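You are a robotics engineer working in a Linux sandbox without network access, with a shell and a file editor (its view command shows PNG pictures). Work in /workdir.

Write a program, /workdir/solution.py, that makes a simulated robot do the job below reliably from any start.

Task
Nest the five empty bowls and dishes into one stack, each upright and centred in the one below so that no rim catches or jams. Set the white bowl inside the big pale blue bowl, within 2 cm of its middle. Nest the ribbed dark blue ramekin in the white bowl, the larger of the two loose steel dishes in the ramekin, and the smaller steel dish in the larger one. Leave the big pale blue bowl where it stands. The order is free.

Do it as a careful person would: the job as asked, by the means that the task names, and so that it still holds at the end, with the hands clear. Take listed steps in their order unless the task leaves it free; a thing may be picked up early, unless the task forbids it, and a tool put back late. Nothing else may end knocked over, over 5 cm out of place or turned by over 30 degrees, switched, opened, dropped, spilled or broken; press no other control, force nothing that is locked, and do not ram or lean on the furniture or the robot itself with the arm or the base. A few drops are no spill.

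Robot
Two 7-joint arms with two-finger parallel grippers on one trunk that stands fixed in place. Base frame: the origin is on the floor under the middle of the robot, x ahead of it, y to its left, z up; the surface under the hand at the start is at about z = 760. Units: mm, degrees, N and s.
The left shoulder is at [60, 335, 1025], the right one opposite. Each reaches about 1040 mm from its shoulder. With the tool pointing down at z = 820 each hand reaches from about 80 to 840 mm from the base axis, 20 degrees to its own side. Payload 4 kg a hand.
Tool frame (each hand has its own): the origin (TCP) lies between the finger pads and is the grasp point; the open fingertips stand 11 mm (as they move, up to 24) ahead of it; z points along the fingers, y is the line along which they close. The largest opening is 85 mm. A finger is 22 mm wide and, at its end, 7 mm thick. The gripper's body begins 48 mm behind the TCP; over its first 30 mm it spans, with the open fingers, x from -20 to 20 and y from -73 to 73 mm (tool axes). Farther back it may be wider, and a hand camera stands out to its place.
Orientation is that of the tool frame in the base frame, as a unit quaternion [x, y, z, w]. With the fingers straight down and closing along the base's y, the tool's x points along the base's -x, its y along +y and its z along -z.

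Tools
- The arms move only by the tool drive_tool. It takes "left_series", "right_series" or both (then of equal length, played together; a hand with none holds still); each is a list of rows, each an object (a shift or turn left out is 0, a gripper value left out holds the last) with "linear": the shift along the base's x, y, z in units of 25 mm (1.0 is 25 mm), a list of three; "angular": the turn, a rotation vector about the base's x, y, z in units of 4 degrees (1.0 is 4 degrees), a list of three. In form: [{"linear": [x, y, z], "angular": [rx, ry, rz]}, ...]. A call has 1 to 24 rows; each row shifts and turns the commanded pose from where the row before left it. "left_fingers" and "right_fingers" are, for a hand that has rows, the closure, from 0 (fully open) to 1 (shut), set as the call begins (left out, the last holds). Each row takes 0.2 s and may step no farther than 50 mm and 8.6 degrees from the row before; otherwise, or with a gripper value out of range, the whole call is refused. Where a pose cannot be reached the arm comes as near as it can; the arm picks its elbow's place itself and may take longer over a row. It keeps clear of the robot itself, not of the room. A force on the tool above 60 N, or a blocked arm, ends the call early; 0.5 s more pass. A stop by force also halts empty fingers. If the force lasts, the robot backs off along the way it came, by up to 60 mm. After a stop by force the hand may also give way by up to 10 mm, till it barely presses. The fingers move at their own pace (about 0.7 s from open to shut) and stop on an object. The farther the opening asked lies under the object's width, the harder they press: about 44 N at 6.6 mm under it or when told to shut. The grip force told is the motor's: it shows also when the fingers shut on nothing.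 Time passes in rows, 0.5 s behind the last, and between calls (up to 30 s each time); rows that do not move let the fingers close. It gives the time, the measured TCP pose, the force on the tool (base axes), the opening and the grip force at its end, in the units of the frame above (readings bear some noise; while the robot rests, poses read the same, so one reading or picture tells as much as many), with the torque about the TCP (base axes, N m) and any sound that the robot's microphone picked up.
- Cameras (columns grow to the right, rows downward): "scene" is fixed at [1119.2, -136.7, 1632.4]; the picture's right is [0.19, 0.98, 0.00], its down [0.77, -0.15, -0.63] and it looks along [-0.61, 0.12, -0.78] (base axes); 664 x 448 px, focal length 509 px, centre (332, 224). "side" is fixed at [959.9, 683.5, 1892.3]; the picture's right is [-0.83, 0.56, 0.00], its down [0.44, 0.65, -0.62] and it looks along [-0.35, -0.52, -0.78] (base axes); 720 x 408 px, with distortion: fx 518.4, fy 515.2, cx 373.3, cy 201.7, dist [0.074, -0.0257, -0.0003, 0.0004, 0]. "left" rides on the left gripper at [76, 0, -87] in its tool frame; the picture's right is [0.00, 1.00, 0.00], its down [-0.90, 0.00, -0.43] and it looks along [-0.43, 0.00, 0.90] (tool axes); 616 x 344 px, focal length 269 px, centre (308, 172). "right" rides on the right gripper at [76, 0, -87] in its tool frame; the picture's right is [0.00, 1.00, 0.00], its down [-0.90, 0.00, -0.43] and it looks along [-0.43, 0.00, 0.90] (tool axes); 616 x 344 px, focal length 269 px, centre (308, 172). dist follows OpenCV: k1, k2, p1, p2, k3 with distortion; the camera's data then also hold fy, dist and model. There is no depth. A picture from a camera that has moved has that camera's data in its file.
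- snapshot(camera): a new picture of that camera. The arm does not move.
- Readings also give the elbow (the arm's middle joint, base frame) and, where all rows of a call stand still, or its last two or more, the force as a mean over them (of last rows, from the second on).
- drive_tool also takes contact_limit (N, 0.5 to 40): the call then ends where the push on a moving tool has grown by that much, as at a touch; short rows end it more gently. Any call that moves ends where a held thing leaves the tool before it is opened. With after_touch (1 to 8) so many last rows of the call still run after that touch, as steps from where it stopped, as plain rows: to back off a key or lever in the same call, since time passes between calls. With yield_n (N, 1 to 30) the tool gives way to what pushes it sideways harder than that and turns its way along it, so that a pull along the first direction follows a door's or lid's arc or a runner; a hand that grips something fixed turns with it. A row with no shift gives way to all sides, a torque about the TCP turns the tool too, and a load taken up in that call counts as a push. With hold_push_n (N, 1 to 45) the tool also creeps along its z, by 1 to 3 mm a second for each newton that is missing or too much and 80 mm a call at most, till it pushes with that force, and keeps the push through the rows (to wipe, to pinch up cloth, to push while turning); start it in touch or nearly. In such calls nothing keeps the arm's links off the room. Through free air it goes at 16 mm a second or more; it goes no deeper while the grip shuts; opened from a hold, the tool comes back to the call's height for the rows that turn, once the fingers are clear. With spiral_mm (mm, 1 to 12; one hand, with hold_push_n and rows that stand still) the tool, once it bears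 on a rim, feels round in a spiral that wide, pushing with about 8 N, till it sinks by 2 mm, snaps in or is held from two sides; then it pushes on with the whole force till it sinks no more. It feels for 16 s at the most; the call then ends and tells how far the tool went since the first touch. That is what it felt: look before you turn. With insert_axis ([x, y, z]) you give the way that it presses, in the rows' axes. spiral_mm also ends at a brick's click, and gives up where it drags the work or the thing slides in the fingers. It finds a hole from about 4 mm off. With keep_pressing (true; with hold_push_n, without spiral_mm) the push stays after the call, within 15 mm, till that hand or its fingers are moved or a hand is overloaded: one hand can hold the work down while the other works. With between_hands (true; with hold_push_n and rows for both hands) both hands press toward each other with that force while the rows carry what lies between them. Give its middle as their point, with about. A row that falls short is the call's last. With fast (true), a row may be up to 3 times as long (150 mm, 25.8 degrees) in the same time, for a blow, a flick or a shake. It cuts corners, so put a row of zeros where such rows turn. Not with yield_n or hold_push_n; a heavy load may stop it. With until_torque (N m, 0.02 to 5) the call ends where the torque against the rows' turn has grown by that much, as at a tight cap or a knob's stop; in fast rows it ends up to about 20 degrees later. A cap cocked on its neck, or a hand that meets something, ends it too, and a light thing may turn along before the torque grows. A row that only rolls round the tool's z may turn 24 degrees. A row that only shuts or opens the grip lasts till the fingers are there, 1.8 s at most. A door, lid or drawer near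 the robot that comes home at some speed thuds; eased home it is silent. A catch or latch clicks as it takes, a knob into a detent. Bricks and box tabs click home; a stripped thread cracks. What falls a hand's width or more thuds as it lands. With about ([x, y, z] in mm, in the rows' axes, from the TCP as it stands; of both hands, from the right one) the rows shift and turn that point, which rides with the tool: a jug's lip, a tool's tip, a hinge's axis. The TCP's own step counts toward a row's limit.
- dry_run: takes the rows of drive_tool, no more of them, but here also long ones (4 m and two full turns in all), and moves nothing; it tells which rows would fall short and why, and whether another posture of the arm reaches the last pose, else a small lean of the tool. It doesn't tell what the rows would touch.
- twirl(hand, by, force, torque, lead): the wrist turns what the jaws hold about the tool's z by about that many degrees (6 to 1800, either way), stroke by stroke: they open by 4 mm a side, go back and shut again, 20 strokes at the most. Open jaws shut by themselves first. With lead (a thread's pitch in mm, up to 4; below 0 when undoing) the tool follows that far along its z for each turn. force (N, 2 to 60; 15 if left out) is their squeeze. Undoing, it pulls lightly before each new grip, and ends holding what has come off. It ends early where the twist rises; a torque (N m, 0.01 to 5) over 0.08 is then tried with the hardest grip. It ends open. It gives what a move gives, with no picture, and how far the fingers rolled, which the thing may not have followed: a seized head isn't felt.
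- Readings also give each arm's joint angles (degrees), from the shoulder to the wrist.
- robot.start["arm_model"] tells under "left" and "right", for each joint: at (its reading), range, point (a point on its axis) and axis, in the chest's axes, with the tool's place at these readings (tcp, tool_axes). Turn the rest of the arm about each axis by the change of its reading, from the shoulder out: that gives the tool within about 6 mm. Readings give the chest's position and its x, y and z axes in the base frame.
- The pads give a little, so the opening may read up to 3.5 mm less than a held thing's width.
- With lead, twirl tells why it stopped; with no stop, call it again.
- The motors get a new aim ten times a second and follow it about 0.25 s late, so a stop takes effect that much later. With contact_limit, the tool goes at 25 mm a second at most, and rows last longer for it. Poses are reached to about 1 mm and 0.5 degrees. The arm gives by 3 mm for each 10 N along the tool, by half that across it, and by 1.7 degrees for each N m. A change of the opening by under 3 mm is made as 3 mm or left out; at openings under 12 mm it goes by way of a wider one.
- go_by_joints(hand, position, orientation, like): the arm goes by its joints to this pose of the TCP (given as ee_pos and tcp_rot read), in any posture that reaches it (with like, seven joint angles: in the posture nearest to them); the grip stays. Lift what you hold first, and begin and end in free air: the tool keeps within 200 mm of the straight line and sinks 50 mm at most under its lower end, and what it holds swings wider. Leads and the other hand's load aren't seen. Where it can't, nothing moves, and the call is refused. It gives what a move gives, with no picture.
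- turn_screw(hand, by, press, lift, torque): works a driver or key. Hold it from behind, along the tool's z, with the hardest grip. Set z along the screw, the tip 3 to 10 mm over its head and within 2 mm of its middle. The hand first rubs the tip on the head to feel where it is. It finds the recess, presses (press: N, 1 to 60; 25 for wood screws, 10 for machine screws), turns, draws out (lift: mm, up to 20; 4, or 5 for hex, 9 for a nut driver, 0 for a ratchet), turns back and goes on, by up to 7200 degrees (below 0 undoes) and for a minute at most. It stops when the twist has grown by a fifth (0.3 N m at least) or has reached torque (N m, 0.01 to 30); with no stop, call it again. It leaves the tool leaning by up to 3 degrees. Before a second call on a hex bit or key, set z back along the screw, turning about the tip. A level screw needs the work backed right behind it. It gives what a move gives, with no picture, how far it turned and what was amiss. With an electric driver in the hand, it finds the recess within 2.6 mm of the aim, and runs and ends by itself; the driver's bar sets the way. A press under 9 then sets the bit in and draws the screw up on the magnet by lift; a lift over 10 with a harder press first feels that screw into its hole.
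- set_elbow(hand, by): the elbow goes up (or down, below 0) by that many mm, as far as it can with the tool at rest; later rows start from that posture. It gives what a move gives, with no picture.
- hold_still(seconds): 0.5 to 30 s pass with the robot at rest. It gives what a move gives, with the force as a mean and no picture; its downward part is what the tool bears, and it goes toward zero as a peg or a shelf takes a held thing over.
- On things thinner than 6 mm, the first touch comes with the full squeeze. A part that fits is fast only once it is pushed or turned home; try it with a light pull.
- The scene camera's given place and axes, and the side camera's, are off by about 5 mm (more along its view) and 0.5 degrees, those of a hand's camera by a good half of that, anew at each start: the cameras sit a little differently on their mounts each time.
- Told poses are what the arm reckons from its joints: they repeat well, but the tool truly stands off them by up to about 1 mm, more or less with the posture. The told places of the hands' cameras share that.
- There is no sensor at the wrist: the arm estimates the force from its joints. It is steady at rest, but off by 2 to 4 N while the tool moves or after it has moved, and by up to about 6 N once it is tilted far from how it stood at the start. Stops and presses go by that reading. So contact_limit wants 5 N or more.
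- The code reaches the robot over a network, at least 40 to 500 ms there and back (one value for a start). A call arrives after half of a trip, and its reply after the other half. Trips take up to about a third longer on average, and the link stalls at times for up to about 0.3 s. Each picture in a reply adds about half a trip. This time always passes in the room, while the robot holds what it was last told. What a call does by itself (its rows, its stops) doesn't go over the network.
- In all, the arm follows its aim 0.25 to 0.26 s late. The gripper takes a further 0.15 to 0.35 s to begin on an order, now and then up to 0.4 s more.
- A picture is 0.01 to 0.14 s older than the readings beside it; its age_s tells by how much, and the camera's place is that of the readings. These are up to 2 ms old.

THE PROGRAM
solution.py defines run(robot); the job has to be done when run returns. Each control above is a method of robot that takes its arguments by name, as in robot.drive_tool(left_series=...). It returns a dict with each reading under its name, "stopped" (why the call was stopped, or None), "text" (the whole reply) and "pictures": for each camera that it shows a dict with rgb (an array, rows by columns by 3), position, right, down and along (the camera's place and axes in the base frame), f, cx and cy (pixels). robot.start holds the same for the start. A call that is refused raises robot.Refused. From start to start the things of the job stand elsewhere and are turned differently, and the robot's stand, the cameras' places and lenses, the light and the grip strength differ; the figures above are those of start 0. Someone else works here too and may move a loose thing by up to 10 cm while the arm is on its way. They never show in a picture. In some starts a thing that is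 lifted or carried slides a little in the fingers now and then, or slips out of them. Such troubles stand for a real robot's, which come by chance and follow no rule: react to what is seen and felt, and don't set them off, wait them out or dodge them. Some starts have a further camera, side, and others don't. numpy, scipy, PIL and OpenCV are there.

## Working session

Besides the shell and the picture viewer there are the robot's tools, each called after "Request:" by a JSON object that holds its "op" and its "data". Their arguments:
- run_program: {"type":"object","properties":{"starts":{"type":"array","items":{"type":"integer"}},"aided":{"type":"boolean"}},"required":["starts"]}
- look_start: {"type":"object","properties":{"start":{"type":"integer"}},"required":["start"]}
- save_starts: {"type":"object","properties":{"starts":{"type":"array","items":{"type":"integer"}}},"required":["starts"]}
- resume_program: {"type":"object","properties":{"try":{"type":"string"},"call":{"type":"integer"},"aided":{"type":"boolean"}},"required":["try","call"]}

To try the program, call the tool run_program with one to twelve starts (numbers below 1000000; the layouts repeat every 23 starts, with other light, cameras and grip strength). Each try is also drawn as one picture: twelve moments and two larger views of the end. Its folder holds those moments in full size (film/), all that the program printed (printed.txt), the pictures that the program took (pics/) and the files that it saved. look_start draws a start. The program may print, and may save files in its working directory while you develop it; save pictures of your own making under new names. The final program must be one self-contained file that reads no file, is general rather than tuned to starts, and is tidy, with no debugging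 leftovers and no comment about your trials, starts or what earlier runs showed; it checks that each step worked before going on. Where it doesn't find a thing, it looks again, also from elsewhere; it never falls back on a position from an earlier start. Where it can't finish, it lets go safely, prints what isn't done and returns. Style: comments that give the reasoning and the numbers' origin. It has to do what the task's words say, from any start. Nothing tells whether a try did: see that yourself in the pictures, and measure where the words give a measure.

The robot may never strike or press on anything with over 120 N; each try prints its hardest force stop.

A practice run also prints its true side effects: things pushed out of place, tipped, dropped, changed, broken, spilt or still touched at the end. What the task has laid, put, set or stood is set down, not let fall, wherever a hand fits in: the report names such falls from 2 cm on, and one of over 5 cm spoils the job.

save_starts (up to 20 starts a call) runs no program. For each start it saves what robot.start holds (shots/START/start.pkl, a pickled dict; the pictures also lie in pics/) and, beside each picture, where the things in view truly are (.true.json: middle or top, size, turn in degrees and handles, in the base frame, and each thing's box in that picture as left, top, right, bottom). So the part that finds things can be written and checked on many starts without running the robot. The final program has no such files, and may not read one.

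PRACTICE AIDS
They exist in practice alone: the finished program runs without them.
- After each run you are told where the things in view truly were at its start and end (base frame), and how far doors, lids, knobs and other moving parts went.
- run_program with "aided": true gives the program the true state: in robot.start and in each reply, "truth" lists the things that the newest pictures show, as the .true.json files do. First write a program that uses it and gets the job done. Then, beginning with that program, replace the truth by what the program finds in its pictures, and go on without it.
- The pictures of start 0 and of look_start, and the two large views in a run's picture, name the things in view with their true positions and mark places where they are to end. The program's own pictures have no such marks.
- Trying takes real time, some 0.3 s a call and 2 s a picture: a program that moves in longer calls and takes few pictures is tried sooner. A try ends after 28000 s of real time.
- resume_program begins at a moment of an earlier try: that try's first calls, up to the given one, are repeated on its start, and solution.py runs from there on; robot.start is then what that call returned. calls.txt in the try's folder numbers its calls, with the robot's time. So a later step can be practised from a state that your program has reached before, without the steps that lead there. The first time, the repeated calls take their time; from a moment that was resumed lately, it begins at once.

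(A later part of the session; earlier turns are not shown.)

Request:
{"op": "run_program", "data": {"starts": [4610,2376,4601], "aided": true}}

```text
start 4610: the program ran to its end; ended at 1261 s after 749 calls; force stops 0; side effects: none; picture: runs/025_start4610/film.png
truly, at the start (base frame, mm): rice bowl middle [610.0, 172.0, 783.0], turned 53.0 degrees; wash bowl top [563.0, -134.0, 767.0], turned -103.0 degrees; ramekin middle [630.0, -406.0, 783.0], turned -7.0 degrees; weighing dish middle [607.0, 342.0, 771.0], turned -48.0 degrees; small weighing dish middle [619.0, -287.0, 768.0], turned -2.0 degrees; wash bowl middle [563.0, -134.0, 788.0], turned -103.0 degrees; tester slider middle [744.0, -387.0, 777.0], slid to 0.0 (shut 0.0, open 20.0); calibration weight middle [846.0, -179.0, 795.0], turned -74.0 degrees; battery tester middle [766.0, -420.0, 770.0], turned -90.0 degrees; pocket scale middle [830.0, -50.0, 773.0], turned -90.0 degrees
truly, at the end (base frame, mm): rice bowl middle [560.0, -133.0, 790.0], turned 37.0 degrees; wash bowl top [563.0, -134.0, 767.0], turned -103.0 degrees; ramekin middle [560.0, -133.0, 815.0], turned 18.0 degrees; weighing dish middle [561.0, -134.0, 810.0], turned -90.0 degrees; small weighing dish middle [619.0, -287.0, 768.0], turned -2.0 degrees; tester slider middle [744.0, -387.0, 777.0], slid to 0.0 (shut 0.0, open 20.0)
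truly, parts that move: tester slider slides from 0 (shut) to 20 (open) mm: 0 at the start, 0 to 0 on the way, 0 at the end; mode key slides from 0 (shut) to 1 (open) mm: -0 at the start, -0 to -0 on the way, -0 at the end; power key slides from 0 (shut) to 1 (open) mm: -0 at the start, -0 to -0 on the way, -0 at the end; tare key slides from 0 (shut) to 1 (open) mm: -0 at the start, -0 to -0 on the way, -0 at the end; case hook turns from 0 (shut) to 70 (open) degrees: 0 at the start, 0 to 0 on the way, 0 at the end; weight case lid turns from 0 (shut) to 92 (open) degrees: -0 at the start, -0 to -0 on the way, -0 at the end; tester needle turns from -44 (shut) to 46 (open) degrees: -44 at the start, -44 to -44 on the way, -44 at the end

start 2376: the program ran to its end; ended at 1306 s after 784 calls; force stops 0; side effects: none; picture: runs/025_start2376/film.png
truly, at the start (base frame, mm): rice bowl middle [660.0, 217.0, 783.0], turned -83.0 degrees; wash bowl top [596.0, -36.0, 767.0], turned -70.0 degrees; ramekin middle [596.0, -496.0, 783.0], turned -84.0 degrees; weighing dish middle [809.0, 255.0, 771.0], turned -57.0 degrees; small weighing dish middle [720.0, -200.0, 768.0], turned -90.0 degrees; wash bowl middle [596.0, -36.0, 788.0], turned -70.0 degrees; tester slider middle [795.0, -387.0, 777.0], slid to 0.0 (shut 0.0, open 20.0)
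truly, at the end (base frame, mm): rice bowl middle [596.0, -37.0, 790.0], turned -99.0 degrees; wash bowl top [596.0, -36.0, 767.0], turned -70.0 degrees; ramekin middle [596.0, -36.0, 815.0], turned -26.0 degrees; weighing dish middle [600.0, -35.0, 811.0], turned -6.0 degrees; small weighing dish middle [720.0, -200.0, 768.0], turned -90.0 degrees
truly, parts that move: tester slider slides from 0 (shut) to 20 (open) mm: 0 at the start, 0 to 0 on the way, 0 at the end; tare key slides from 0 (shut) to 1 (open) mm: -0 at the start, -0 to -0 on the way, -0 at the end; mode key slides from 0 (shut) to 1 (open) mm: -0 at the start, -0 to -0 on the way, -0 at the end; power key slides from 0 (shut) to 1 (open) mm: -0 at the start, -0 to -0 on the way, -0 at the end; left work table drawer slides from 0 (shut) to 661 (open) mm: 0 at the start, 0 to 0 on the way, 0 at the end; weight case lid turns from 0 (shut) to 92 (open) degrees: -0 at the start, -0 to -0 on the way, -0 at the end; case hook turns from 0 (shut) to 70 (open) degrees: 0 at the start, 0 to 0 on the way, 0 at the end; right balance pan turns from 0 (shut) to 8 (open) degrees: 0 at the start, 0 to 0 on the way, 0 at the end

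start 4601: the program ran to its end; ended at 1302 s after 739 calls; force stops 0; side effects: none; picture: runs/025_start4601/film.png
truly, at the start (base frame, mm): rice bowl middle [664.0, 110.0, 783.0], turned -166.0 degrees; wash bowl top [623.0, -52.0, 767.0], turned 84.0 degrees; ramekin middle [630.0, -434.0, 783.0], turned -22.0 degrees; weighing dish middle [643.0, 433.0, 771.0], turned 20.0 degrees; small weighing dish middle [720.0, -212.0, 768.0], turned -170.0 degrees; wash bowl middle [623.0, -52.0, 788.0], turned 84.0 degrees
truly, at the end (base frame, mm): rice bowl middle [623.0, -51.0, 790.0], turned -175.0 degrees; wash bowl top [623.0, -52.0, 767.0], turned 84.0 degrees; ramekin middle [623.0, -51.0, 815.0], turned 25.0 degrees; weighing dish middle [622.0, -52.0, 810.0], turned 89.0 degrees; small weighing dish middle [720.0, -212.0, 768.0], turned -170.0 degrees
truly, parts that move: tare key slides from 0 (shut) to 1 (open) mm: -0 at the start, -0 to -0 on the way, -0 at the end; mode key slides from 0 (shut) to 1 (open) mm: -0 at the start, -0 to -0 on the way, -0 at the end; power key slides from 0 (shut) to 1 (open) mm: -0 at the start, -0 to -0 on the way, -0 at the end; tester slider slides from 0 (shut) to 20 (open) mm: 0 at the start, 0 to 0 on the way, 0 at the end; left work table drawer slides from 0 (shut) to 661 (open) mm: 0 at the start, 0 to 0 on the way, 0 at the end; case hook turns from 0 (shut) to 70 (open) degrees: 0 at the start, 0 to 0 on the way, 0 at the end; weight case lid turns from 0 (shut) to 92 (open) degrees: -0 at the start, -0 to -0 on the way, -0 at the end; tester needle turns from -44 (shut) to 46 (open) degrees: -44 at the start, -44 to -44 on the way, -44 at the end
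```

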